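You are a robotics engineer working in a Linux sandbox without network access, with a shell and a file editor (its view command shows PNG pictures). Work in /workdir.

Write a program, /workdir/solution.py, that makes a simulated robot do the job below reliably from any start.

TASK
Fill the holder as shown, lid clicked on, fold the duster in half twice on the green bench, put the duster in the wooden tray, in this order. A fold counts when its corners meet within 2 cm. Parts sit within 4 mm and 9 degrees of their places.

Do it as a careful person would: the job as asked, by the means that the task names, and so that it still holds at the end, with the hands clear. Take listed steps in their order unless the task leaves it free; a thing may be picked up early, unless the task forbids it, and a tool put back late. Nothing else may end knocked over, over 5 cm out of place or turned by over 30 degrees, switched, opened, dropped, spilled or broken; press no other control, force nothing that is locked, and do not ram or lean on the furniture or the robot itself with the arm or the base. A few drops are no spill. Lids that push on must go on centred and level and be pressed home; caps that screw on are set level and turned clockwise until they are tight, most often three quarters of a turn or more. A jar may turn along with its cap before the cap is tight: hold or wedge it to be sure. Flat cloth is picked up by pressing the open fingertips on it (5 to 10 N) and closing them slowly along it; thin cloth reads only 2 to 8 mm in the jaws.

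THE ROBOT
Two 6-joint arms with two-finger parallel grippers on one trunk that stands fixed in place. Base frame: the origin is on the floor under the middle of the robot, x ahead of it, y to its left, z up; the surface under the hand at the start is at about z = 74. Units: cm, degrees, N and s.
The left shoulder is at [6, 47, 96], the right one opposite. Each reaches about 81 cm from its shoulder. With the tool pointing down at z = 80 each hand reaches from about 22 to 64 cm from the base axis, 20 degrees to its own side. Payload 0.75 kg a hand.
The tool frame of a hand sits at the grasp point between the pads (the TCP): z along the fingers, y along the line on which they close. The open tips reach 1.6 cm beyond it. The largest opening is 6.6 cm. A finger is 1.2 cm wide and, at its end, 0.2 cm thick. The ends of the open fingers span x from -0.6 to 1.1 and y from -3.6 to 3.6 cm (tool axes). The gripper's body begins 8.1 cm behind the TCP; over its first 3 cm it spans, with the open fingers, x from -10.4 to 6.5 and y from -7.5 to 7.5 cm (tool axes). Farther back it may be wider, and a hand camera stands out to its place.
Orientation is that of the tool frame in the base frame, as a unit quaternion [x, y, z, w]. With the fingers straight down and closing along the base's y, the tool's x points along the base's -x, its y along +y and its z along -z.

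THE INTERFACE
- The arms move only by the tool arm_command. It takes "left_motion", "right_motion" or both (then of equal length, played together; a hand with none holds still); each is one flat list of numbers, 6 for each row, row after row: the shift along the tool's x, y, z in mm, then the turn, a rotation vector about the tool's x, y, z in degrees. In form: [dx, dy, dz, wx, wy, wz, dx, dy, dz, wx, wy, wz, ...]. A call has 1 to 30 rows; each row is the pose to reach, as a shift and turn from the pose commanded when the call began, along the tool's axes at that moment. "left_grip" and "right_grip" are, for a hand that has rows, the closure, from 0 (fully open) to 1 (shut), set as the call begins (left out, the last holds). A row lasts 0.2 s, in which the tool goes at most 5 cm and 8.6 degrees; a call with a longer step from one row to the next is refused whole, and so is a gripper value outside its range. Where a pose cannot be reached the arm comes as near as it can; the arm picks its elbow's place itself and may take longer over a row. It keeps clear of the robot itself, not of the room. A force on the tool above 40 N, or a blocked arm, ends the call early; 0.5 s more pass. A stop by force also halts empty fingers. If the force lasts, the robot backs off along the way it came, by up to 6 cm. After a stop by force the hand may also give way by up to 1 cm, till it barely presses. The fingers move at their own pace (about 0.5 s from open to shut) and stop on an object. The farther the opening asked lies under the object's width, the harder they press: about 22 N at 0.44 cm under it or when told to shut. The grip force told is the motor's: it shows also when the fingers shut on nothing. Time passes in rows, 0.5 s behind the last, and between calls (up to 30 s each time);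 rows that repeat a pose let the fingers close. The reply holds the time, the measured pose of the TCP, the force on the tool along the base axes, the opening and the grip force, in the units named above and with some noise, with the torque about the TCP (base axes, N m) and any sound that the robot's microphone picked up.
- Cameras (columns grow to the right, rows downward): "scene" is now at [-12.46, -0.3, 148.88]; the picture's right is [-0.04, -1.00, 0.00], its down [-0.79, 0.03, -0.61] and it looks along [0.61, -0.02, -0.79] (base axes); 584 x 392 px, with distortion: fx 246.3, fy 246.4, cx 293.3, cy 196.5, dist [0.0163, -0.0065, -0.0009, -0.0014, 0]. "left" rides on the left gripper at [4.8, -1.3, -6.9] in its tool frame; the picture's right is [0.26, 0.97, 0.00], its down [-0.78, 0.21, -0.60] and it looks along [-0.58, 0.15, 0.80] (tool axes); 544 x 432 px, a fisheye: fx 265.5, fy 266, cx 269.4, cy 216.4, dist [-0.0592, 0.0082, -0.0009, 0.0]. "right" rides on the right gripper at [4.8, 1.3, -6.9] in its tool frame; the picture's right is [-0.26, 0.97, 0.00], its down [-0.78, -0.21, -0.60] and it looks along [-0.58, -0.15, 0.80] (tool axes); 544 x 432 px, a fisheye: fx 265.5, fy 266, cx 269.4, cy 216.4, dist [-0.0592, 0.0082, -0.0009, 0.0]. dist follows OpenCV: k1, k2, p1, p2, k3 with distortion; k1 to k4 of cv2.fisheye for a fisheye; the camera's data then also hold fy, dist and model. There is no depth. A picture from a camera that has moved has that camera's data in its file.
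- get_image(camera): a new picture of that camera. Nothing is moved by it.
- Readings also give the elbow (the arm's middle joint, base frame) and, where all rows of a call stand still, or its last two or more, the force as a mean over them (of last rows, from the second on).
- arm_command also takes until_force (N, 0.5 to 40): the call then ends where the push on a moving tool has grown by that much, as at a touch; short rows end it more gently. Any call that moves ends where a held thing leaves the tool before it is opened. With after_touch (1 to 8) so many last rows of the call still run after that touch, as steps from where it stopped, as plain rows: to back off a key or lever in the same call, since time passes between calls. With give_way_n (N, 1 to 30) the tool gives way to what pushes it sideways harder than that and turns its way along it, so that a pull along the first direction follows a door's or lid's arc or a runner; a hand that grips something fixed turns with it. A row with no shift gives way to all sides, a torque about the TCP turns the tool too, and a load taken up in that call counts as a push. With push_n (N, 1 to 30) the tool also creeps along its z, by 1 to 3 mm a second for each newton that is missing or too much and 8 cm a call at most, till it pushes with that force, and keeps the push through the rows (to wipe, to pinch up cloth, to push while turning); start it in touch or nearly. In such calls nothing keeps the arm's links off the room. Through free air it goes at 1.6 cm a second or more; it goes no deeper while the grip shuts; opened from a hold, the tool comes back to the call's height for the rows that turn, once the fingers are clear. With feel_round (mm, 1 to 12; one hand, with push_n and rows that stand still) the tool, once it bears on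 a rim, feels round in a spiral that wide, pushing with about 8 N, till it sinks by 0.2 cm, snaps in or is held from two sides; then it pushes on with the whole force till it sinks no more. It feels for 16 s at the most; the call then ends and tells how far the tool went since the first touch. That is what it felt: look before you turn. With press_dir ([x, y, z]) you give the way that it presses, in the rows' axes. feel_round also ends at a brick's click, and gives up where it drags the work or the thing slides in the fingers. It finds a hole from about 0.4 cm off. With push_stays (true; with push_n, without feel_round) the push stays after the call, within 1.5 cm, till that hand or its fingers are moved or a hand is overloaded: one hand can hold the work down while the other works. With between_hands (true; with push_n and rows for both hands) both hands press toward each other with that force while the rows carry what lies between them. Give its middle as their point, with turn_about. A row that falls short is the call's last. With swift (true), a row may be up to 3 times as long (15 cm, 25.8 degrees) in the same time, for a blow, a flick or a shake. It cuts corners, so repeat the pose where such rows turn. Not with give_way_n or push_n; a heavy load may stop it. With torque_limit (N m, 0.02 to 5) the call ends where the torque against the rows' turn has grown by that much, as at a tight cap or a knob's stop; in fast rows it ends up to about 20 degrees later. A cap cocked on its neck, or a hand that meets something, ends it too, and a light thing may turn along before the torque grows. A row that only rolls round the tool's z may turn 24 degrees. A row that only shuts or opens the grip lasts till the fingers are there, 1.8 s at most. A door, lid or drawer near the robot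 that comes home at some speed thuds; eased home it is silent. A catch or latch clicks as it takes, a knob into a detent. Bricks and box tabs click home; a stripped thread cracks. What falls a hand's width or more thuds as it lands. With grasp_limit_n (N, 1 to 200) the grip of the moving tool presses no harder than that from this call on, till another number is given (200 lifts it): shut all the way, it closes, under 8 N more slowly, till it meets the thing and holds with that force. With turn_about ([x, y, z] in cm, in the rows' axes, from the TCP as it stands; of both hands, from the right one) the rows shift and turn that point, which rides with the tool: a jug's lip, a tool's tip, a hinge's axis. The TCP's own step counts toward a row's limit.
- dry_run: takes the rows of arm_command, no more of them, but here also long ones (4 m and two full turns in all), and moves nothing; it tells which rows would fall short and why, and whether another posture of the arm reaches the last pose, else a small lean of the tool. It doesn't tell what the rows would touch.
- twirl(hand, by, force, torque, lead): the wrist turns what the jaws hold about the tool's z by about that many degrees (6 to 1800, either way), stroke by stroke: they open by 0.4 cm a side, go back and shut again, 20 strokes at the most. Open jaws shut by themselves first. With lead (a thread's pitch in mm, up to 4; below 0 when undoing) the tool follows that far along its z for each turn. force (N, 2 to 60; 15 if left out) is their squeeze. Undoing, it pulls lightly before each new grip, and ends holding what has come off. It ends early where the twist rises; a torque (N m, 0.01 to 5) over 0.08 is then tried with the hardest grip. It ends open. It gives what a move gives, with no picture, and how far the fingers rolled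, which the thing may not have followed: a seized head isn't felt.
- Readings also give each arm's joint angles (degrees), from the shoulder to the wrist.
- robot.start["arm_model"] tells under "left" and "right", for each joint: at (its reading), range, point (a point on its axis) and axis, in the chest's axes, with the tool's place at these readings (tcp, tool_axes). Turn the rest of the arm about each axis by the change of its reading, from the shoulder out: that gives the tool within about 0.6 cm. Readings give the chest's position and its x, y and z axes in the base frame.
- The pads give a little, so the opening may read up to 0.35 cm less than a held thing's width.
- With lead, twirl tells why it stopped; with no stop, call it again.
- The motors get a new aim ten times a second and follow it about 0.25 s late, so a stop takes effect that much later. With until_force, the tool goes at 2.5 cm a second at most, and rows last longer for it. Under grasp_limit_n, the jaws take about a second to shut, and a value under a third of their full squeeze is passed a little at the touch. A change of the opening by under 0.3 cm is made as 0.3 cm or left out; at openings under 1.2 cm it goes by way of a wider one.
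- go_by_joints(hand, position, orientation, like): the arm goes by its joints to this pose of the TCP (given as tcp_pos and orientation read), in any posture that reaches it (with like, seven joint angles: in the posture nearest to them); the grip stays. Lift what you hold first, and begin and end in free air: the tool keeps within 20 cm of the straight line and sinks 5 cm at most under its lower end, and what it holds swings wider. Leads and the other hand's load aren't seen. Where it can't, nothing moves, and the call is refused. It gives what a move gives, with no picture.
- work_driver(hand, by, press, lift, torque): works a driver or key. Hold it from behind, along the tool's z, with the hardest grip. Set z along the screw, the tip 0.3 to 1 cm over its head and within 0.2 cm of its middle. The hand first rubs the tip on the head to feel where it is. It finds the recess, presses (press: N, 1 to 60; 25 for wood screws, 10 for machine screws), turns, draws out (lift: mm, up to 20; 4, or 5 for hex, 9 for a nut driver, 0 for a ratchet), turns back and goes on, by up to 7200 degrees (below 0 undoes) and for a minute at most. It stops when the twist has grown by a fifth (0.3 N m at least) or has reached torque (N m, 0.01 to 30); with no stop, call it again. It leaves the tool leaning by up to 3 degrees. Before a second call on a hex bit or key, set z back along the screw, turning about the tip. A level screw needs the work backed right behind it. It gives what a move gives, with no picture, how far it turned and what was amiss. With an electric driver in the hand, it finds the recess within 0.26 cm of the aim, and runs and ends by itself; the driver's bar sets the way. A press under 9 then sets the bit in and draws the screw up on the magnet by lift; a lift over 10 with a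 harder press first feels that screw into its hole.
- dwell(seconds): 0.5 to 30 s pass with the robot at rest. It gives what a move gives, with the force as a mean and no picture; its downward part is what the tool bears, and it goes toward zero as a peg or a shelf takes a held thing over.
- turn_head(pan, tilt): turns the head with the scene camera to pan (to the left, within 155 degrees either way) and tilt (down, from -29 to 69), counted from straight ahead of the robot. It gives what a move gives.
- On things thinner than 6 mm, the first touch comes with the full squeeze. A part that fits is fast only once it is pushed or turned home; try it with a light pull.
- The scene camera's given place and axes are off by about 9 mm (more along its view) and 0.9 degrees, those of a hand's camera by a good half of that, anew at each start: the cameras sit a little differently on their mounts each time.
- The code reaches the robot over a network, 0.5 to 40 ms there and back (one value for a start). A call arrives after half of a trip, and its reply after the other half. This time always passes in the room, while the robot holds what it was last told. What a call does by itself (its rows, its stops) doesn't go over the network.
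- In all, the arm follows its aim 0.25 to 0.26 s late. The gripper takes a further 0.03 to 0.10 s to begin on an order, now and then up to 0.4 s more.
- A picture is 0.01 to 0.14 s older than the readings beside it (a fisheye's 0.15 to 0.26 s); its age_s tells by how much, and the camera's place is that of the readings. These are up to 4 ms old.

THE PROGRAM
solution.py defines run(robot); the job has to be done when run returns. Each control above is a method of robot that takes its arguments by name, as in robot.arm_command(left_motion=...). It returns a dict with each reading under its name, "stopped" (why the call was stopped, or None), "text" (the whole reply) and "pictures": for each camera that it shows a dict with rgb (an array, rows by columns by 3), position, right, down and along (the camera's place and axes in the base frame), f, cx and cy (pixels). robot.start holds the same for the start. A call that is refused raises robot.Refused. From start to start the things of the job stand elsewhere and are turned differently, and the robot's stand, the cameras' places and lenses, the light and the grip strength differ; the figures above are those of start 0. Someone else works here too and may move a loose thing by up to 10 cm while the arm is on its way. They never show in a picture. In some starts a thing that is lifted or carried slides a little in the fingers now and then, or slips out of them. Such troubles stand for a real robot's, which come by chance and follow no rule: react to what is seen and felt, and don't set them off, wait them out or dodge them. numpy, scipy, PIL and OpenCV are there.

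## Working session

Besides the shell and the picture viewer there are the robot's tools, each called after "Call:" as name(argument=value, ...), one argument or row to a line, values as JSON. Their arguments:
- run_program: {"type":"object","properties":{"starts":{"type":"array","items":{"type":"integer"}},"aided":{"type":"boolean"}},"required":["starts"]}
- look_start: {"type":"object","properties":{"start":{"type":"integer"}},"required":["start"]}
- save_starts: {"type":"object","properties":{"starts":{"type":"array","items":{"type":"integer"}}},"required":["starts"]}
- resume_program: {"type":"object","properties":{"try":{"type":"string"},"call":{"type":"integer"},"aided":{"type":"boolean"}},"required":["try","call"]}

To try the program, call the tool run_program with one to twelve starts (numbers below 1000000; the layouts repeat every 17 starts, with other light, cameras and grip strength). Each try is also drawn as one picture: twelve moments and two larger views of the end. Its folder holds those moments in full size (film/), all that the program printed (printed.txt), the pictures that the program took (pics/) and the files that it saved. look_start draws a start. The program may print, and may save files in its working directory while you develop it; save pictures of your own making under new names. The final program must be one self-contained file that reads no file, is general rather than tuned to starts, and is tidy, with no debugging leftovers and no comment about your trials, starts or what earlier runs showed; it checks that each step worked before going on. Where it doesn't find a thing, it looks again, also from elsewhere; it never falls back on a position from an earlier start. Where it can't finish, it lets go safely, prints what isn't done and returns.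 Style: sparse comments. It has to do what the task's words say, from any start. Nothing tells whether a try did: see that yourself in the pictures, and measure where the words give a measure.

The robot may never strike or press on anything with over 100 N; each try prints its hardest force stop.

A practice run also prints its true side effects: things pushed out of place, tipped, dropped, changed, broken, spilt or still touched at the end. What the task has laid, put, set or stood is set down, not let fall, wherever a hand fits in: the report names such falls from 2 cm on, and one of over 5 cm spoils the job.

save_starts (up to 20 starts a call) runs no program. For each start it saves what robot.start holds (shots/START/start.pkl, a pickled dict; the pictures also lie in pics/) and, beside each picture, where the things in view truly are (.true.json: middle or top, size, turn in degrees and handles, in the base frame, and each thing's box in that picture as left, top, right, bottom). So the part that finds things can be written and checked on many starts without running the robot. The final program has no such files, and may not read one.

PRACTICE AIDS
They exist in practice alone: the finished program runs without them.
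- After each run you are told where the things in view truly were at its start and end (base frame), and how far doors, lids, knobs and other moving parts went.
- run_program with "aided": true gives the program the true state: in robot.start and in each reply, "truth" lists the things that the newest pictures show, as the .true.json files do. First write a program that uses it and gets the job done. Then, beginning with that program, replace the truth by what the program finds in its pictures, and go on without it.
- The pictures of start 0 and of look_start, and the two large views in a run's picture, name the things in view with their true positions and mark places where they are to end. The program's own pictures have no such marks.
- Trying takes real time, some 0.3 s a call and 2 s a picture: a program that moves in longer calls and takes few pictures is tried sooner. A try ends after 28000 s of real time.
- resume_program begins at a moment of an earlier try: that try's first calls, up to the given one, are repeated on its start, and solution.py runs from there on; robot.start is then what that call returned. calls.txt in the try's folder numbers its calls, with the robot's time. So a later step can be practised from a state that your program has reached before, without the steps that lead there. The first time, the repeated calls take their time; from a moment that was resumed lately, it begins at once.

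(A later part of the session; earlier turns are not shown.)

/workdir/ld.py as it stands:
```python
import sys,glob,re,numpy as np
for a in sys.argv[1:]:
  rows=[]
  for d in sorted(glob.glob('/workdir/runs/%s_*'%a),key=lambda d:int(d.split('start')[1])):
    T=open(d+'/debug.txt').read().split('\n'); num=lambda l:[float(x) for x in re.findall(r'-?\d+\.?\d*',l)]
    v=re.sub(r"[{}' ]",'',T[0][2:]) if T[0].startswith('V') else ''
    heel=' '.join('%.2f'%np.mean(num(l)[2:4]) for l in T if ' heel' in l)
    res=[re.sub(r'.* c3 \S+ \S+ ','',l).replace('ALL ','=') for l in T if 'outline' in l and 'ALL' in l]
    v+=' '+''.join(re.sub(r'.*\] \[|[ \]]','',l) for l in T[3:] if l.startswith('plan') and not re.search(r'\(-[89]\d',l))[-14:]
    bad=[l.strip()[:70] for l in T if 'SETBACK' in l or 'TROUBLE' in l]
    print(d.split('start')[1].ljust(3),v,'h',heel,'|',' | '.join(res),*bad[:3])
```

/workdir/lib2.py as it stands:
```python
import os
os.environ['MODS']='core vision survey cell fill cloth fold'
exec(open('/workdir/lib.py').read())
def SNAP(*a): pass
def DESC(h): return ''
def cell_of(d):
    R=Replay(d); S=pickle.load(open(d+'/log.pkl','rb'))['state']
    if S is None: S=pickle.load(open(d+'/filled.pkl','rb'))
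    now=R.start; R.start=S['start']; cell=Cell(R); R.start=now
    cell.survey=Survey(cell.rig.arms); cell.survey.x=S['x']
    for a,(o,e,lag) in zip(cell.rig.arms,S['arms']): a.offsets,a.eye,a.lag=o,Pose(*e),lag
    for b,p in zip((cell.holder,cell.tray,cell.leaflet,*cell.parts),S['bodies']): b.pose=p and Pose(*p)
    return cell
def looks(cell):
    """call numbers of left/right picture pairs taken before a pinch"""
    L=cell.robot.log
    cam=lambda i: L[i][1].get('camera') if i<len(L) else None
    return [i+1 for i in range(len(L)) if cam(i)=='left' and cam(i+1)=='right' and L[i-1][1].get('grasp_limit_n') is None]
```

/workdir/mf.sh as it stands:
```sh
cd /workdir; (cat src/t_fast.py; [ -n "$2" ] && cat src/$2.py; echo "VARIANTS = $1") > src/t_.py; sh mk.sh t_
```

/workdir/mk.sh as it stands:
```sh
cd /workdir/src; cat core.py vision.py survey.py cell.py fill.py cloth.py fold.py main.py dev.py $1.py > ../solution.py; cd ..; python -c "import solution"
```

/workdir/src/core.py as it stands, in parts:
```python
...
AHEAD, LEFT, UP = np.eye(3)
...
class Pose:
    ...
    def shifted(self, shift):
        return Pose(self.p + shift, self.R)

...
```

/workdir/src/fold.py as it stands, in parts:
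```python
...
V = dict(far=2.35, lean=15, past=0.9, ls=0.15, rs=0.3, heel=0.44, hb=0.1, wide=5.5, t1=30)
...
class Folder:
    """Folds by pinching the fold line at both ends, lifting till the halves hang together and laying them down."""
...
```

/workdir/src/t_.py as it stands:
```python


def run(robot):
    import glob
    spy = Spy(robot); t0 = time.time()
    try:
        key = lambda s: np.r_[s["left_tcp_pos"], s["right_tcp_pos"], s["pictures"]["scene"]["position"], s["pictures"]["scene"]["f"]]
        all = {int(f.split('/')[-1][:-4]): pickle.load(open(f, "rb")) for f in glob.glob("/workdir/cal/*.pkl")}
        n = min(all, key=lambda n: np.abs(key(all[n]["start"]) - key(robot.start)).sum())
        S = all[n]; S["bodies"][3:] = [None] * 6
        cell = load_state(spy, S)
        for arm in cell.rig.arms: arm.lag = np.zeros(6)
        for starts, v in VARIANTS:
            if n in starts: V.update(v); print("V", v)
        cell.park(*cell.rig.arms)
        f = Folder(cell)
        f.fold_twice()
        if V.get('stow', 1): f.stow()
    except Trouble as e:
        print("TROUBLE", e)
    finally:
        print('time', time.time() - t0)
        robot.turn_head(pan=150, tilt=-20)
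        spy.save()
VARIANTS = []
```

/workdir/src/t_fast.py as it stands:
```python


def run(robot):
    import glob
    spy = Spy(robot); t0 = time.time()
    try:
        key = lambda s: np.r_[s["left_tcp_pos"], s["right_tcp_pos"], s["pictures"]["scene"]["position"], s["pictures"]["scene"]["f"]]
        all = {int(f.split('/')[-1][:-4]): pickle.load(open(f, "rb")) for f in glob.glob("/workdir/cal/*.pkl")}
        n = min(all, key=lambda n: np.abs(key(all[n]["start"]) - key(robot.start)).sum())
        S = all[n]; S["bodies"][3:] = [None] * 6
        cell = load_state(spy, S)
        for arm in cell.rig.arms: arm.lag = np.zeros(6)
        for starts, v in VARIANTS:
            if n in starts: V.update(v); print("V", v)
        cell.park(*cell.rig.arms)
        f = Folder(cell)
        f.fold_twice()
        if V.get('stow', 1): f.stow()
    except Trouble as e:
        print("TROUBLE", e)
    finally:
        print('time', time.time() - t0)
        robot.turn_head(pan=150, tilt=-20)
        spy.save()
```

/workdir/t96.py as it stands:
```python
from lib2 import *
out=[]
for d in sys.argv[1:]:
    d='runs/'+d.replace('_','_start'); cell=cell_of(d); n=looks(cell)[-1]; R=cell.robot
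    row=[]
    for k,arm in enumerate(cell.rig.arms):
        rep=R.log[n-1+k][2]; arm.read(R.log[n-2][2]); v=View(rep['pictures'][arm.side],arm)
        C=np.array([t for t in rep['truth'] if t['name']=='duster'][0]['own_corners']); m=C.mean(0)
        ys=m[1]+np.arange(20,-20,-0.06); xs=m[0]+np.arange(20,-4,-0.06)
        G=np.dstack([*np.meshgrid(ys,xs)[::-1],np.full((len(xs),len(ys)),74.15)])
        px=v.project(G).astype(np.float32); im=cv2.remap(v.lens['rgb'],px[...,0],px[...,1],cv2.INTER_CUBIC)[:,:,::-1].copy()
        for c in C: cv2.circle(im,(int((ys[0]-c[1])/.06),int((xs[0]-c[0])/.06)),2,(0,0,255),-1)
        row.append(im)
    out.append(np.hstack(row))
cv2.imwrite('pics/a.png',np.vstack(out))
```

Call:
run_program(
  starts=[0,2,3,4,8,9,12,13,34,36,38,42],
  aided=true,
)

```text
start 0: the program ran to its end; ended at 215 s after 108 calls; force stops 0; side effects: none; picture: runs/139_start0/film.png
truly, at the start (base frame, cm): polish tin middle [42.6, 28.0, 76.1], turned -127.0 degrees; lemon oil bottle middle [49.0, 45.1, 78.7], turned 162.0 degrees; round wax brush middle [49.6, 22.2, 79.6], turned -173.0 degrees; pale filler stick middle [43.6, 42.2, 77.1], turned 76.0 degrees; dark filler stick middle [29.1, 27.3, 77.1], turned -91.0 degrees; red lid middle [39.0, 18.1, 74.6], turned 103.0 degrees; duster middle [49.1, -3.8, 74.0], its own corners [[31.6, 14.1, 74.1], [31.5, -20.2, 74.1], [65.7, -21.0, 74.1], [65.8, 13.4, 74.1]], 100% lying open; green bench top [65.0, -3.0, 74.0], turned -90.0 degrees; wooden tray top [45.5, -36.4, 74.5], turned -105.0 degrees; wooden tray middle [45.5, -36.4, 75.5], turned -105.0 degrees; leaflet middle [80.7, 25.6, 87.3], turned -107.0 degrees
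truly, at the end (base frame, cm): polish tin middle [42.6, 28.0, 76.1], turned -127.0 degrees; lemon oil bottle middle [49.0, 45.1, 78.7], turned 162.0 degrees; pale filler stick middle [43.6, 42.2, 77.1], turned 76.0 degrees; dark filler stick middle [29.1, 27.3, 77.1], turned -91.0 degrees; red lid middle [39.0, 18.1, 74.6], turned 103.0 degrees; duster middle [45.8, -35.9, 74.9], its own corners [[56.6, -31.7, 74.6], [56.2, -32.4, 74.9], [56.5, -32.0, 74.7], [56.3, -31.6, 74.7]], 26% lying open; wooden tray top [45.5, -36.4, 74.5], turned -105.0 degrees; wooden tray middle [45.5, -36.4, 75.5], turned -105.0 degrees

start 2: the program ran to its end; ended at 255 s after 131 calls; force stops 0; side effects: none; picture: runs/139_start2/film.png
truly, at the start (base frame, cm): polish tin middle [53.2, 21.0, 76.1], turned 99.0 degrees; lemon oil bottle middle [38.3, 22.6, 78.7], turned 89.0 degrees; round wax brush middle [40.6, 45.1, 79.6], turned -74.0 degrees; pale filler stick middle [47.9, 21.5, 77.1], turned 169.0 degrees; dark filler stick middle [48.9, 38.5, 77.1], turned 12.0 degrees; red lid middle [37.9, 31.0, 74.6], turned 60.0 degrees; duster middle [56.7, -9.5, 74.0], its own corners [[38.9, 8.1, 74.1], [39.5, -26.3, 74.1], [73.6, -26.3, 74.1], [73.1, 8.0, 74.1]], 100% lying open; green bench top [70.0, -8.0, 74.0], turned -90.0 degrees; wooden tray top [47.2, -46.2, 74.5], turned -80.0 degrees
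truly, at the end (base frame, cm): lemon oil bottle middle [38.3, 22.6, 78.7], turned 89.0 degrees; round wax brush middle [40.6, 45.1, 79.6], turned -74.0 degrees; dark filler stick middle [48.9, 38.5, 77.1], turned 12.0 degrees; red lid middle [37.9, 31.0, 74.6], turned 60.0 degrees; duster middle [46.8, -46.3, 74.8], its own corners [[53.0, -36.5, 74.6], [52.4, -36.6, 74.9], [52.3, -36.5, 74.8], [52.5, -36.4, 74.7]], 27% lying open; wooden tray middle [47.2, -46.2, 75.5], turned -80.0 degrees

start 3: the program ran to its end; ended at 201 s after 107 calls; force stops 0; side effects: none; picture: runs/139_start3/film.png
truly, at the start (base frame, cm): polish tin middle [36.4, 29.0, 76.1], turned -5.0 degrees; lemon oil bottle middle [26.7, 48.6, 78.7], turned 24.0 degrees; round wax brush middle [24.7, 40.5, 79.6], turned -137.0 degrees; pale filler stick middle [30.2, 33.5, 77.1], turned -83.0 degrees; dark filler stick middle [39.6, 57.8, 77.1], turned -53.0 degrees; red lid middle [27.3, 26.4, 74.6], turned 106.0 degrees; duster middle [39.9, 1.3, 74.0], its own corners [[20.8, 17.4, 74.1], [24.1, -16.8, 74.1], [58.1, -14.1, 74.1], [54.8, 20.0, 74.1]], 100% lying open; green bench top [60.0, 2.0, 74.0], turned -90.0 degrees; wooden tray middle [47.4, -35.8, 75.5], turned -75.0 degrees
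truly, at the end (base frame, cm): polish tin middle [36.4, 29.0, 76.1], turned -5.0 degrees; red lid middle [27.3, 26.4, 74.6], turned 106.0 degrees; duster middle [46.1, -36.2, 74.9], its own corners [[51.5, -25.3, 74.6], [49.4, -25.9, 74.9], [49.4, -25.8, 74.8], [50.4, -25.4, 74.7]], 27% lying open; green bench top [60.0, 2.0, 74.0], turned -90.0 degrees; wooden tray top [47.4, -35.8, 74.5], turned -75.0 degrees; wooden tray middle [47.4, -35.8, 75.5], turned -75.0 degrees

start 4: the program ran to its end; ended at 201 s after 104 calls; force stops 0; side effects: none; picture: runs/139_start4/film.png
truly, at the start (base frame, cm): polish tin middle [45.1, 20.2, 76.1], turned 174.0 degrees; lemon oil bottle middle [28.2, 36.7, 78.7], turned 114.0 degrees; round wax brush middle [55.0, 48.4, 79.6], turned 48.0 degrees; pale filler stick middle [42.3, 38.7, 77.1], turned -110.0 degrees; dark filler stick middle [47.3, 27.7, 77.1], turned 65.0 degrees; red lid middle [36.2, 23.6, 74.6], turned 104.0 degrees; duster middle [43.7, -6.0, 74.0], its own corners [[26.7, 12.4, 74.1], [25.7, -22.0, 74.1], [59.9, -23.5, 74.1], [60.7, 10.7, 74.1]], 100% lying open; green bench top [65.0, -3.0, 74.0], turned -90.0 degrees; wooden tray top [55.1, -39.1, 74.5], turned -94.0 degrees
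truly, at the end (base frame, cm): polish tin middle [45.1, 20.2, 76.1], turned 174.0 degrees; round wax brush middle [55.0, 48.4, 79.6], turned 48.0 degrees; pale filler stick middle [42.3, 38.7, 77.1], turned -110.0 degrees; dark filler stick middle [47.3, 27.7, 77.1], turned 65.0 degrees; red lid middle [36.2, 23.6, 74.6], turned 104.0 degrees; duster middle [54.5, -38.7, 74.8], its own corners [[64.5, -30.9, 74.6], [62.0, -32.1, 74.9], [61.8, -30.4, 74.8], [63.3, -30.7, 74.7]], 28% lying open; green bench top [65.0, -3.0, 74.0], turned -90.0 degrees; wooden tray top [55.1, -39.1, 74.5], turned -94.0 degrees; wooden tray middle [55.1, -39.1, 75.5], turned -94.0 degrees

start 8: the program ran to its end; ended at 204 s after 103 calls; force stops 0; side effects: none; picture: runs/139_start8/film.png
truly, at the start (base frame, cm): polish tin middle [40.7, 20.7, 76.1], turned -104.0 degrees; lemon oil bottle middle [41.3, 39.5, 78.7], turned -97.0 degrees; round wax brush middle [49.6, 29.5, 79.6], turned 103.0 degrees; pale filler stick middle [37.8, 32.3, 77.1], turned 117.0 degrees; dark filler stick middle [56.9, 46.0, 77.1], turned -82.0 degrees; red lid middle [29.5, 40.2, 74.6], turned 76.0 degrees; duster middle [47.6, -4.9, 74.0], its own corners [[30.5, 13.4, 74.1], [29.7, -20.9, 74.1], [63.8, -22.4, 74.1], [64.6, 11.8, 74.1]], 100% lying open; green bench top [65.0, -3.0, 74.0], turned -90.0 degrees; wooden tray top [55.9, -43.3, 74.5], turned -63.0 degrees
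truly, at the end (base frame, cm): polish tin middle [40.7, 20.7, 76.1], turned -104.0 degrees; lemon oil bottle middle [41.3, 39.5, 78.7], turned -97.0 degrees; round wax brush middle [49.6, 29.5, 79.6], turned 103.0 degrees; pale filler stick middle [37.8, 32.3, 77.1], turned 117.0 degrees; dark filler stick middle [56.9, 46.0, 77.1], turned -82.0 degrees; duster middle [54.4, -42.9, 75.0], its own corners [[56.6, -31.1, 74.6], [55.4, -31.8, 74.9], [55.3, -31.8, 74.7], [55.0, -32.0, 74.7]], 28% lying open; green bench top [65.0, -3.0, 74.0], turned -90.0 degrees; wooden tray middle [55.9, -43.3, 75.5], turned -63.0 degrees

start 9: the program ran to its end; ended at 203 s after 105 calls; force stops 0; side effects: none; picture: runs/139_start9/film.png
truly, at the start (base frame, cm): polish tin middle [40.1, 29.4, 76.1], turned 36.0 degrees; lemon oil bottle middle [41.5, 17.8, 78.7], turned 180.0 degrees; round wax brush middle [41.0, 39.8, 79.6], turned -85.0 degrees; pale filler stick middle [32.5, 30.5, 77.1], turned -55.0 degrees; dark filler stick middle [47.7, 43.1, 77.1], turned 42.0 degrees; red lid middle [41.7, 47.8, 74.6], turned 80.0 degrees; duster middle [44.3, -3.4, 74.0], its own corners [[25.5, 13.2, 74.1], [28.0, -21.1, 74.1], [62.2, -19.3, 74.1], [59.7, 15.0, 74.1]], 100% lying open; green bench top [65.0, -3.0, 74.0], turned -90.0 degrees; wooden tray top [55.9, -44.2, 74.5], turned -75.0 degrees
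truly, at the end (base frame, cm): polish tin middle [40.1, 29.4, 76.1], turned 36.0 degrees; lemon oil bottle middle [41.5, 17.8, 78.7], turned 180.0 degrees; round wax brush middle [41.0, 39.8, 79.6], turned -85.0 degrees; pale filler stick middle [32.5, 30.5, 77.1], turned -55.0 degrees; dark filler stick middle [47.7, 43.1, 77.1], turned 42.0 degrees; red lid middle [41.7, 47.8, 74.6], turned 80.0 degrees; duster middle [54.5, -43.2, 75.0], its own corners [[58.6, -33.1, 74.6], [60.4, -34.0, 74.9], [59.6, -32.5, 74.8], [58.9, -32.8, 74.7]], 27% lying open; wooden tray middle [55.9, -44.2, 75.5], turned -75.0 degrees

start 12: the program ran to its end; ended at 202 s after 104 calls; force stops 0; side effects: none; picture: runs/139_start12/film.png
truly, at the start (base frame, cm): polish tin middle [27.4, 36.7, 76.1], turned -134.0 degrees; lemon oil bottle middle [26.7, 26.8, 78.7], turned 75.0 degrees; round wax brush middle [38.6, 44.1, 79.6], turned 120.0 degrees; pale filler stick middle [32.4, 51.0, 77.1], turned -79.0 degrees; dark filler stick middle [37.2, 35.7, 77.1], turned 15.0 degrees; red lid middle [31.7, 19.6, 74.6], turned 16.0 degrees; duster middle [40.2, -0.9, 74.0], its own corners [[23.2, 17.5, 74.1], [22.2, -16.9, 74.1], [56.4, -18.5, 74.1], [57.2, 15.8, 74.1]], 100% lying open; green bench top [60.0, -3.0, 74.0], turned -90.0 degrees; wooden tray top [51.3, -44.4, 74.5], turned -96.0 degrees
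truly, at the end (base frame, cm): round wax brush middle [38.6, 44.1, 79.6], turned 120.0 degrees; dark filler stick middle [37.2, 35.7, 77.1], turned 15.0 degrees; red lid middle [31.7, 19.6, 74.6], turned 16.0 degrees; duster middle [52.2, -44.7, 74.8], its own corners [[62.8, -39.4, 74.6], [61.8, -39.0, 74.9], [61.8, -38.7, 74.8], [62.0, -38.8, 74.7]], 27% lying open; green bench top [60.0, -3.0, 74.0], turned -90.0 degrees; wooden tray top [51.3, -44.4, 74.5], turned -96.0 degrees; wooden tray middle [51.3, -44.4, 75.5], turned -96.0 degrees

start 13: the program ran to its end; ended at 196 s after 98 calls; force stops 0; side effects: none; picture: runs/139_start13/film.png
truly, at the start (base frame, cm): polish tin middle [45.0, 33.1, 76.1], turned -153.0 degrees; lemon oil bottle middle [44.9, 61.3, 78.7], turned 135.0 degrees; round wax brush middle [48.6, 40.9, 79.6], turned -35.0 degrees; pale filler stick middle [49.1, 54.9, 77.1], turned -142.0 degrees; dark filler stick middle [36.3, 27.8, 77.1], turned -67.0 degrees; red lid middle [33.7, 49.2, 74.6], turned 39.0 degrees; duster middle [43.5, 4.9, 74.0], its own corners [[26.9, 23.7, 74.1], [25.1, -10.6, 74.1], [59.2, -13.1, 74.1], [61.0, 21.2, 74.1]], 100% lying open; green bench top [65.0, 7.0, 74.0], turned -90.0 degrees; wooden tray top [48.6, -33.5, 74.5], turned -78.0 degrees; wooden tray middle [48.6, -33.5, 75.5], turned -78.0 degrees
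truly, at the end (base frame, cm): polish tin middle [45.0, 33.1, 76.1], turned -153.0 degrees; lemon oil bottle middle [44.9, 61.3, 78.7], turned 135.0 degrees; round wax brush middle [48.6, 40.9, 79.6], turned -35.0 degrees; pale filler stick middle [49.1, 54.9, 77.1], turned -142.0 degrees; dark filler stick middle [36.3, 27.8, 77.1], turned -67.0 degrees; red lid middle [33.7, 49.2, 74.6], turned 39.0 degrees; duster middle [47.2, -32.5, 74.9], its own corners [[52.4, -22.4, 74.6], [52.1, -23.4, 74.9], [52.2, -21.3, 74.6], [53.5, -23.5, 74.7]], 28% lying open; green bench top [65.0, 7.0, 74.0], turned -90.0 degrees; wooden tray top [48.6, -33.5, 74.5], turned -78.0 degrees; wooden tray middle [48.6, -33.5, 75.5], turned -78.0 degrees

start 34: the program ran to its end; ended at 210 s after 101 calls; force stops 0; side effects: none; picture: runs/139_start34/film.png
truly, at the start (base frame, cm): polish tin middle [42.6, 28.0, 76.1], turned -127.0 degrees; lemon oil bottle middle [49.0, 45.1, 78.7], turned 162.0 degrees; round wax brush middle [49.6, 22.2, 79.6], turned -173.0 degrees; pale filler stick middle [43.6, 42.2, 77.1], turned 76.0 degrees; dark filler stick middle [29.1, 27.3, 77.1], turned -91.0 degrees; red lid middle [39.0, 18.1, 74.6], turned 103.0 degrees; duster middle [49.1, -3.8, 74.0], its own corners [[31.6, 14.1, 74.1], [31.5, -20.2, 74.1], [65.7, -21.0, 74.1], [65.8, 13.4, 74.1]], 100% lying open; green bench top [65.0, -3.0, 74.0], turned -90.0 degrees; wooden tray top [45.5, -36.4, 74.5], turned -105.0 degrees; leaflet middle [80.7, 25.6, 87.3], turned -107.0 degrees
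truly, at the end (base frame, cm): polish tin middle [42.6, 28.0, 76.1], turned -127.0 degrees; lemon oil bottle middle [49.0, 45.1, 78.7], turned 162.0 degrees; pale filler stick middle [43.6, 42.2, 77.1], turned 76.0 degrees; dark filler stick middle [29.1, 27.3, 77.1], turned -91.0 degrees; red lid middle [39.0, 18.1, 74.6], turned 103.0 degrees; duster middle [45.3, -36.8, 75.0], its own corners [[55.2, -31.0, 74.6], [55.5, -34.3, 74.9], [55.7, -31.7, 74.7], [55.3, -31.4, 74.6]], 25% lying open; green bench top [65.0, -3.0, 74.0], turned -90.0 degrees; wooden tray top [45.5, -36.4, 74.5], turned -105.0 degrees; wooden tray middle [45.5, -36.4, 75.5], turned -105.0 degrees

start 36: the program ran to its end; ended at 245 s after 122 calls; force stops 0; side effects: none; picture: runs/139_start36/film.png
truly, at the start (base frame, cm): polish tin middle [53.2, 21.0, 76.1], turned 99.0 degrees; lemon oil bottle middle [38.3, 22.6, 78.7], turned 89.0 degrees; round wax brush middle [40.6, 45.1, 79.6], turned -74.0 degrees; pale filler stick middle [47.9, 21.5, 77.1], turned 169.0 degrees; dark filler stick middle [48.9, 38.5, 77.1], turned 12.0 degrees; red lid middle [37.9, 31.0, 74.6], turned 60.0 degrees; duster middle [56.7, -9.5, 74.0], its own corners [[38.9, 8.1, 74.1], [39.5, -26.3, 74.1], [73.6, -26.3, 74.1], [73.1, 8.0, 74.1]], 100% lying open; green bench top [70.0, -8.0, 74.0], turned -90.0 degrees; wooden tray top [47.2, -46.2, 74.5], turned -80.0 degrees; wooden tray middle [47.2, -46.2, 75.5], turned -80.0 degrees
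truly, at the end (base frame, cm): lemon oil bottle middle [38.3, 22.6, 78.7], turned 89.0 degrees; round wax brush middle [40.6, 45.1, 79.6], turned -74.0 degrees; dark filler stick middle [48.9, 38.5, 77.1], turned 12.0 degrees; red lid middle [37.9, 31.0, 74.6], turned 60.0 degrees; duster middle [46.1, -46.3, 74.8], its own corners [[50.7, -35.2, 74.6], [50.1, -35.8, 74.9], [50.0, -35.7, 74.8], [49.7, -35.6, 74.7]], 27% lying open; wooden tray middle [47.3, -46.2, 75.5], turned -80.0 degrees

start 38: the program ran to its end; ended at 196 s after 100 calls; force stops 0; side effects: none; picture: runs/139_start38/film.png
truly, at the start (base frame, cm): polish tin middle [45.1, 20.2, 76.1], turned 174.0 degrees; lemon oil bottle middle [28.3, 36.7, 78.7], turned 114.0 degrees; round wax brush middle [55.0, 48.4, 79.6], turned 48.0 degrees; pale filler stick middle [42.3, 38.7, 77.1], turned -110.0 degrees; dark filler stick middle [47.3, 27.7, 77.1], turned 65.0 degrees; red lid middle [36.2, 23.6, 74.6], turned 104.0 degrees; duster middle [43.7, -6.0, 74.0], its own corners [[26.7, 12.4, 74.1], [25.7, -22.0, 74.1], [59.9, -23.6, 74.1], [60.7, 10.7, 74.1]], 100% lying open; green bench top [65.0, -3.0, 74.0], turned -90.0 degrees; wooden tray top [55.1, -39.1, 74.5], turned -94.0 degrees
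truly, at the end (base frame, cm): pale filler stick middle [42.3, 38.7, 77.1], turned -110.0 degrees; red lid middle [36.2, 23.6, 74.6], turned 104.0 degrees; duster middle [55.4, -38.0, 74.9], its own corners [[65.8, -32.1, 74.6], [64.5, -32.1, 74.9], [64.9, -32.0, 74.8], [64.9, -31.9, 74.7]], 26% lying open; green bench top [65.0, -3.0, 74.0], turned -90.0 degrees; wooden tray middle [55.1, -39.1, 75.5], turned -94.0 degrees

start 42: the program ran to its end; ended at 201 s after 105 calls; force stops 0; side effects: none; picture: runs/139_start42/film.png
truly, at the start (base frame, cm): polish tin middle [40.7, 20.7, 76.1], turned -104.0 degrees; lemon oil bottle middle [41.3, 39.5, 78.7], turned -97.0 degrees; round wax brush middle [49.6, 29.5, 79.6], turned 103.0 degrees; pale filler stick middle [37.8, 32.3, 77.1], turned 117.0 degrees; dark filler stick middle [56.9, 46.0, 77.1], turned -82.0 degrees; red lid middle [29.5, 40.2, 74.6], turned 76.0 degrees; duster middle [47.6, -4.9, 74.0], its own corners [[30.5, 13.4, 74.1], [29.7, -20.9, 74.1], [63.8, -22.4, 74.1], [64.6, 11.9, 74.1]], 100% lying open; green bench top [65.0, -3.0, 74.0], turned -90.0 degrees; wooden tray top [55.9, -43.3, 74.5], turned -63.0 degrees
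truly, at the end (base frame, cm): pale filler stick middle [37.8, 32.3, 77.1], turned 117.0 degrees; duster middle [55.2, -43.2, 74.8], its own corners [[58.6, -31.8, 74.6], [57.3, -32.3, 74.8], [57.4, -32.1, 74.7], [57.6, -32.1, 74.7]], 27% lying open; wooden tray middle [55.9, -43.3, 75.5], turned -63.0 degrees
```

```bash
cd /workdir; python ld.py 139; python t90.py 139
```

```text
0    (0,20),(0,0) h 0.45 | x 0.3 0.7 0 y 0.2 1.9 1.8 =2.0 | x 0 0.8 0.3 y 0.3 0.2 0.3 =0.9
2    (3,20),(3,0) h 0.55 | x 0.4 0.3 -0.1 y 0.3 0.1 -0.1 =0.6 | x 0.2 0.2 0 y 0.5 -0.1 -0.2 =0.7
3    (1,15),(1,0) h 0.55 | x 0.5 -0.3 -0.4 y 1.1 -0.7 -0.8 =2.1 | x 0.4 0.1 0 y 1.0 -1.1 -1.1 =2.2
4    (0,20),(0,0) h 0.60 | x 0.3 0.3 -0.2 y 1.3 -0.3 -0.7 =2.1 | x 0.1 1.5 -0.2 y 1.2 -1.2 -1.5 =2.8
8    (1,15),(1,0) h 0.30 | x 0.5 0.3 -0.2 y 1.7 0.8 0.8 =1.8 | x 0.3 0.1 0 y 1.8 0.4 0.4 =1.8
9    (0,15),(0,-6) h 0.55 | x 0.1 1.4 -0.1 y -0.6 1.6 1.5 =2.6 | x 0.2 1.6 -0.1 y -0.4 1.0 0.8 =2.0
12   (1,15),(1,0) h 0.30 | x 0.7 -0.1 -0.7 y 1.1 0.1 0 =1.8 | x 0.4 0.2 0 y 0.9 -0.1 -0.2 =1.2
13   (1,20),(1,0) h 0.45 | x -1.4 -1.6 -2.1 y -0.8 -1.0 0 =2.1 | x -1.4 -0.5 -2.5 y -0.7 -1.3 -0.6 =2.6
34   (0,20),(0,0) h 0.60 | x -0.4 2.1 0 y -0.5 2.0 0.9 =3.5 | x -0.3 2.7 0.1 y -0.2 1.2 0.5 =3.3
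36   (1,20),(1,0) h 0.45 | x 0.4 0.6 0 y 1.0 0.9 0.6 =1.1 | x 0 0.3 0.2 y 1.1 0.3 0.2 =1.1
38   (1,20),(1,0) h 0.50 | x 0.1 0.1 -0.2 y 0.7 -0.3 0.2 =1.0 | x 0 0.3 0.1 y 0.9 -0.3 0 =1.3
42   (1,15),(1,0) h 0.55 | x 0.4 0 -0.2 y 1.1 0.1 0.6 =1.2 | x 0.3 0 -0.1 y 1.0 -0.4 -0.2 =1.4
139_0   f1 -0.2  0.0 |  0.8  0.7 band 1.7 heel 0.45/1 pin  0.0  0.1  0.6  0.5 L 30.1 w 0.65 0.52 | H 0.7 -2.2 -2.0 y 0.4 -0.2 -0.1 z 0.3 1.0 0.1  | 0.3 0.7 0 y 0.2 1.9 1.8 ALL 2.0
139_2   f1 -0.2 -0.1 |  1.0  0.7 band 1.5 heel 0.55/1 pin  0.1 -0.4  1.0  0.9 L 29.8 w 0.22 0.18 | H 0.5 -2.0 -1.8 y -0.1 -1.1 -0.7 z 0.1 0.6 0  | 0.4 0.3 -0.1 y 0.3 0.1 -0.1 ALL 0.6
139_3   f1 -0.4 -0.4 |  0.8  0.8 band 1.3 heel 0.55/1 pin  0.0  0.0  0.9  0.2 L 30.1 w 0.40 0.16 | H 0 -1.4 -1.3 y 0.3 -2.0 -1.4  | 0.5 -0.3 -0.4 y 1.1 -0.7 -0.8 ALL 2.1
139_4   f1 -0.4  0.0 |  0.7  0.7 band 1.6 heel 0.60/1 pin -0.3  0.4  0.7  0.3 L 30.1 w 0.35 0.22 | H 0.2 -1.3 -1.0 y 1.0 -0.3 -0.8 z 0.1 0.5 -0.2  | 0.3 0.3 -0.2 y 1.3 -0.3 -0.7 ALL 2.1
139_8   f1 -0.2 -0.1 |  0.8  0.6 band 1.6 heel 0.30/1 pin -0.3  0.0  0.8  0.3 L 30.1 w 0.36 0.30 | H -0.2 -1.9 -1.8 y 0.7 -0.4 0 z 0.3 0.6 0  | 0.5 0.3 -0.2 y 1.7 0.8 0.8 ALL 1.8
139_9   f1  0.0 -0.1 |  1.0  0.9 band 1.7 heel 0.55/1 pin  0.3 -0.4  0.8  1.6 L 29.8 w 0.26 0.31 | H 0.1 -1.7 -1.7 y 0 0.7 0.3 z 0 1.4 -0.2  | 0.1 1.4 -0.1 y -0.6 1.6 1.5 ALL 2.6
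139_12  f1 -0.4 -0.3 |  0.8  0.7 band 1.4 heel 0.30/1 pin -0.4 -0.2  0.6  0.7 L 30.2 w 0.24 0.30 | H 0.4 -3.2 -2.4 y 0.7 -1.2 -1.1 z 0.4 0.8 -0.1  | 0.7 -0.1 -0.7 y 1.1 0.1 0 ALL 1.8
139_13  f1 -0.1  0.0 |  0.9  0.9 band 1.7 heel 0.45/1 pin  0.2 -0.2  1.5  1.3 L 27.6 w 0.23 0.23 | H 0.3 -2.3 -2.4 y -1.0 -2.6 -1.6 z -1.5 -1.2 -1.8  | -1.4 -1.6 -2.1 y -0.8 -1.0 0 ALL 2.1
139_34  f1 -0.4  0.0 |  0.7  0.7 band 1.6 heel 0.60/1 pin  0.3 -0.4  0.5  1.7 L 30.1 w 0.20 0.20 | H 1.4 -2.2 -1.9 y -0.7 0.3 -0.7 z -0.4 2.0 0.1  | -0.4 2.1 0 y -0.5 2.0 0.9 ALL 3.5
139_36  f1 -0.1 -0.1 |  0.8  0.6 band 1.7 heel 0.45/1 pin  0.1  0.5  1.0  0.3 L 29.8 w 0.27 0.18 | H 0.1 -2.9 -1.6 y 0.4 0 -0.1 z 0.1 1.1 -0.1  | 0.4 0.6 0 y 1.0 0.9 0.6 ALL 1.1
139_38  f1 -0.4 -0.3 |  0.8  0.7 band 1.5 heel 0.50/1 pin  0.1 -0.1  1.1  0.6 L 30.0 w 0.30 0.19 | H 0.5 -2.1 -2.2 y 0.1 -1.5 -0.7 z 0 0.5 0.1  | 0.1 0.1 -0.2 y 0.7 -0.3 0.2 ALL 1.0
139_42  f1 -0.2  0.0 |  0.7  0.7 band 1.6 heel 0.55/1 pin  0.3  0.2  0.8  0.7 L 30.2 w 0.35 0.21 | H 0.6 -2.9 -3.0 y 0.2 -1.6 -0.7  | 0.4 0 -0.2 y 1.1 0.1 0.6 ALL 1.2
```

```bash
cd /workdir; cat > src/y5.py <<'E'

old_pinch = Folder.pinch
def pinch(self, edges, hands, layered):
    crease, hands = old_pinch(self, edges, hands, layered)
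    if not layered:
        hands = {arm: hands[arm].shifted(s * V.get('spread', 0) / 2 * LEFT) for arm, s in zip(self.arms, (1, -1))}
    return crease, hands
Folder.pinch = pinch
E
sh mf.sh "[((4,), dict(stow=0,spread=1.0)),((8,), dict(stow=0,spread=2.0)),((34,), dict(stow=0,spread=3.2)),((38,), dict(stow=0,spread=-1.5))]" y5
```

```text
(no output)
```

Call:
run_program(
  starts=[4,8,34,38],
  aided=true,
)

```text
start 4: the program ran to its end; ended at 163 s after 83 calls; force stops 0; side effects: none; picture: runs/140_start4/film.png
truly, at the start (base frame, cm): polish tin middle [45.1, 20.2, 76.1], turned 174.0 degrees; lemon oil bottle middle [28.2, 36.7, 78.7], turned 114.0 degrees; round wax brush middle [55.0, 48.4, 79.6], turned 48.0 degrees; pale filler stick middle [42.3, 38.7, 77.1], turned -110.0 degrees; dark filler stick middle [47.3, 27.7, 77.1], turned 65.0 degrees; red lid middle [36.2, 23.6, 74.6], turned 104.0 degrees; duster middle [43.7, -6.0, 74.0], its own corners [[26.7, 12.4, 74.1], [25.7, -22.0, 74.1], [59.9, -23.5, 74.1], [60.7, 10.7, 74.1]], 100% lying open; green bench top [65.0, -3.0, 74.0], turned -90.0 degrees; wooden tray top [55.1, -39.1, 74.5], turned -94.0 degrees
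truly, at the end (base frame, cm): polish tin middle [45.1, 20.2, 76.1], turned 174.0 degrees; round wax brush middle [55.0, 48.4, 79.6], turned 48.0 degrees; pale filler stick middle [42.3, 38.7, 77.1], turned -110.0 degrees; dark filler stick middle [47.3, 27.7, 77.1], turned 65.0 degrees; red lid middle [36.2, 23.6, 74.6], turned 104.0 degrees; duster middle [37.2, -8.5, 74.6], its own corners [[29.3, 0.2, 74.1], [29.3, -0.4, 74.4], [28.7, -0.5, 74.3], [28.9, -1.2, 74.2]], 26% lying open; green bench top [65.0, -3.0, 74.0], turned -90.0 degrees; wooden tray top [55.1, -39.1, 74.5], turned -94.0 degrees; wooden tray middle [55.1, -39.1, 75.5], turned -94.0 degrees

start 8: the program ran to its end; ended at 152 s after 75 calls; force stops 0; side effects: none; picture: runs/140_start8/film.png
truly, at the start (base frame, cm): polish tin middle [40.7, 20.7, 76.1], turned -104.0 degrees; lemon oil bottle middle [41.3, 39.5, 78.7], turned -97.0 degrees; round wax brush middle [49.6, 29.5, 79.6], turned 103.0 degrees; pale filler stick middle [37.8, 32.3, 77.1], turned 117.0 degrees; dark filler stick middle [56.9, 46.0, 77.1], turned -82.0 degrees; red lid middle [29.5, 40.2, 74.6], turned 76.0 degrees; duster middle [47.6, -4.9, 74.0], its own corners [[30.5, 13.4, 74.1], [29.7, -20.9, 74.1], [63.8, -22.4, 74.1], [64.6, 11.8, 74.1]], 100% lying open; green bench top [65.0, -3.0, 74.0], turned -90.0 degrees; wooden tray top [55.9, -43.3, 74.5], turned -63.0 degrees
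truly, at the end (base frame, cm): polish tin middle [40.7, 20.7, 76.1], turned -104.0 degrees; lemon oil bottle middle [41.3, 39.5, 78.7], turned -97.0 degrees; round wax brush middle [49.6, 29.5, 79.6], turned 103.0 degrees; pale filler stick middle [37.8, 32.3, 77.1], turned 117.0 degrees; dark filler stick middle [56.9, 46.0, 77.1], turned -82.0 degrees; duster middle [36.6, -9.2, 74.4], its own corners [[28.9, 0.0, 74.1], [29.0, -0.9, 74.3], [28.5, -1.5, 74.2], [28.7, -0.9, 74.2]], 28% lying open; wooden tray middle [55.9, -43.3, 75.5], turned -63.0 degrees

start 34: the program ran to its end; ended at 165 s after 80 calls; force stops 0; side effects: none; picture: runs/140_start34/film.png
truly, at the start (base frame, cm): polish tin middle [42.6, 28.0, 76.1], turned -127.0 degrees; lemon oil bottle middle [49.0, 45.1, 78.7], turned 162.0 degrees; round wax brush middle [49.6, 22.2, 79.6], turned -173.0 degrees; pale filler stick middle [43.6, 42.2, 77.1], turned 76.0 degrees; dark filler stick middle [29.1, 27.3, 77.1], turned -91.0 degrees; red lid middle [39.0, 18.1, 74.6], turned 103.0 degrees; duster middle [49.1, -3.8, 74.0], its own corners [[31.6, 14.1, 74.1], [31.5, -20.2, 74.1], [65.7, -21.0, 74.1], [65.8, 13.4, 74.1]], 100% lying open; green bench top [65.0, -3.0, 74.0], turned -90.0 degrees; wooden tray top [45.5, -36.4, 74.5], turned -105.0 degrees; leaflet middle [80.7, 25.6, 87.3], turned -107.0 degrees
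truly, at the end (base frame, cm): polish tin middle [42.4, 27.9, 76.1], turned -127.0 degrees; lemon oil bottle middle [49.0, 45.1, 78.7], turned 162.0 degrees; pale filler stick middle [43.6, 42.2, 77.1], turned 76.0 degrees; dark filler stick middle [29.1, 27.3, 77.1], turned -91.0 degrees; red lid middle [39.0, 18.1, 74.6], turned 103.0 degrees; duster middle [38.7, -8.8, 74.5], its own corners [[30.8, 0.8, 74.1], [30.6, -2.1, 74.4], [30.4, -1.1, 74.3], [30.6, -0.6, 74.2]], 27% lying open; wooden tray top [45.6, -37.5, 74.5], turned -105.0 degrees; wooden tray middle [45.6, -37.5, 75.5], turned -105.0 degrees

start 38: the program ran to its end; ended at 143 s after 73 calls; force stops 0; side effects: none; picture: runs/140_start38/film.png
truly, at the start (base frame, cm): polish tin middle [45.1, 20.2, 76.1], turned 174.0 degrees; lemon oil bottle middle [28.3, 36.7, 78.7], turned 114.0 degrees; round wax brush middle [55.0, 48.4, 79.6], turned 48.0 degrees; pale filler stick middle [42.3, 38.7, 77.1], turned -110.0 degrees; dark filler stick middle [47.3, 27.7, 77.1], turned 65.0 degrees; red lid middle [36.2, 23.6, 74.6], turned 104.0 degrees; duster middle [43.7, -6.0, 74.0], its own corners [[26.7, 12.4, 74.1], [25.7, -22.0, 74.1], [59.9, -23.6, 74.1], [60.7, 10.7, 74.1]], 100% lying open; green bench top [65.0, -3.0, 74.0], turned -90.0 degrees; wooden tray top [55.1, -39.1, 74.5], turned -94.0 degrees
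truly, at the end (base frame, cm): pale filler stick middle [42.3, 38.7, 77.1], turned -110.0 degrees; red lid middle [36.2, 23.6, 74.6], turned 104.0 degrees; duster middle [36.5, -7.5, 74.9], its own corners [[29.4, -0.8, 74.1], [31.1, 2.9, 74.2], [29.8, 3.1, 74.1], [29.3, -1.1, 74.1]], 27% lying open; wooden tray middle [55.1, -39.1, 75.5], turned -94.0 degrees
```

```bash
cd /workdir; python ld.py 140; python t90.py 140; python t96.py 140_4 140_8 140_34 140_38
```

```text
4   stow:0,spread:1.0 (1,15),(1,0) h 0.55 | x 0.4 0.4 -0.2 y 1.4 0.8 0.7 =1.5
8   stow:0,spread:2.0 (0,15),(0,0) h 0.40 | x 0.2 0.3 -0.2 y 0.9 0 -0.6 =1.6
34  stow:0,spread:3.2 (2,20),(2,5) h 0.50 | x 0.2 0 -0.2 y 1.4 -1.5 -0.5 =2.9
38  stow:0,spread:-1.5 (-1,15),(-1,0) h 0.50 | x 0.1 1.8 0.5 y 0.3 4.0 4.2 =4.4
140_4   f1 -0.4 -0.6 |  0.9  0.7 band 1.2 heel 0.55/1 pin -0.3 -0.5  0.7  0.5 L 30.0 w 0.30 0.30 | H -0.1 -2.0 -1.6 y 0.9 0 -0.2 z 0.4 0.8 0  | 0.4 0.4 -0.2 y 1.4 0.8 0.7 ALL 1.5
140_8   f1 -0.1 -0.3 |  1.1  0.6 band 1.3 heel 0.40/1 pin  0.0 -0.2  0.9  0.5 L 30.2 w 0.36 0.17 | H 0.2 -1.2 -0.6 y 0.5 -0.1 -0.9 z 0.1 0.7 -0.1  | 0.2 0.3 -0.2 y 0.9 0 -0.6 ALL 1.6
140_34  f1 -0.5 -0.3 |  1.0  0.3 band 1.2 heel 0.50/1 pin -0.6 -0.2  0.8  0.1 L 29.7 w 0.24 0.80 | H 0.1 -3.0 -2.1 y 1.4 -1.8 -0.8 z 0.2 0.7 0.3  | 0.2 0 -0.2 y 1.4 -1.5 -0.5 ALL 2.9
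140_38  f1 -0.6  0.0 |  1.0  0.8 band 1.6 heel 0.50/1 pin  0.1  0.2  1.1  0.2 L 29.7 w 0.26 0.16 | H 1.2 -2.6 -0.6 y -0.8 2.0 3.2 z 0.1 1.6 0.5  | 0.1 1.8 0.5 y 0.3 4.0 4.2 ALL 4.4
```

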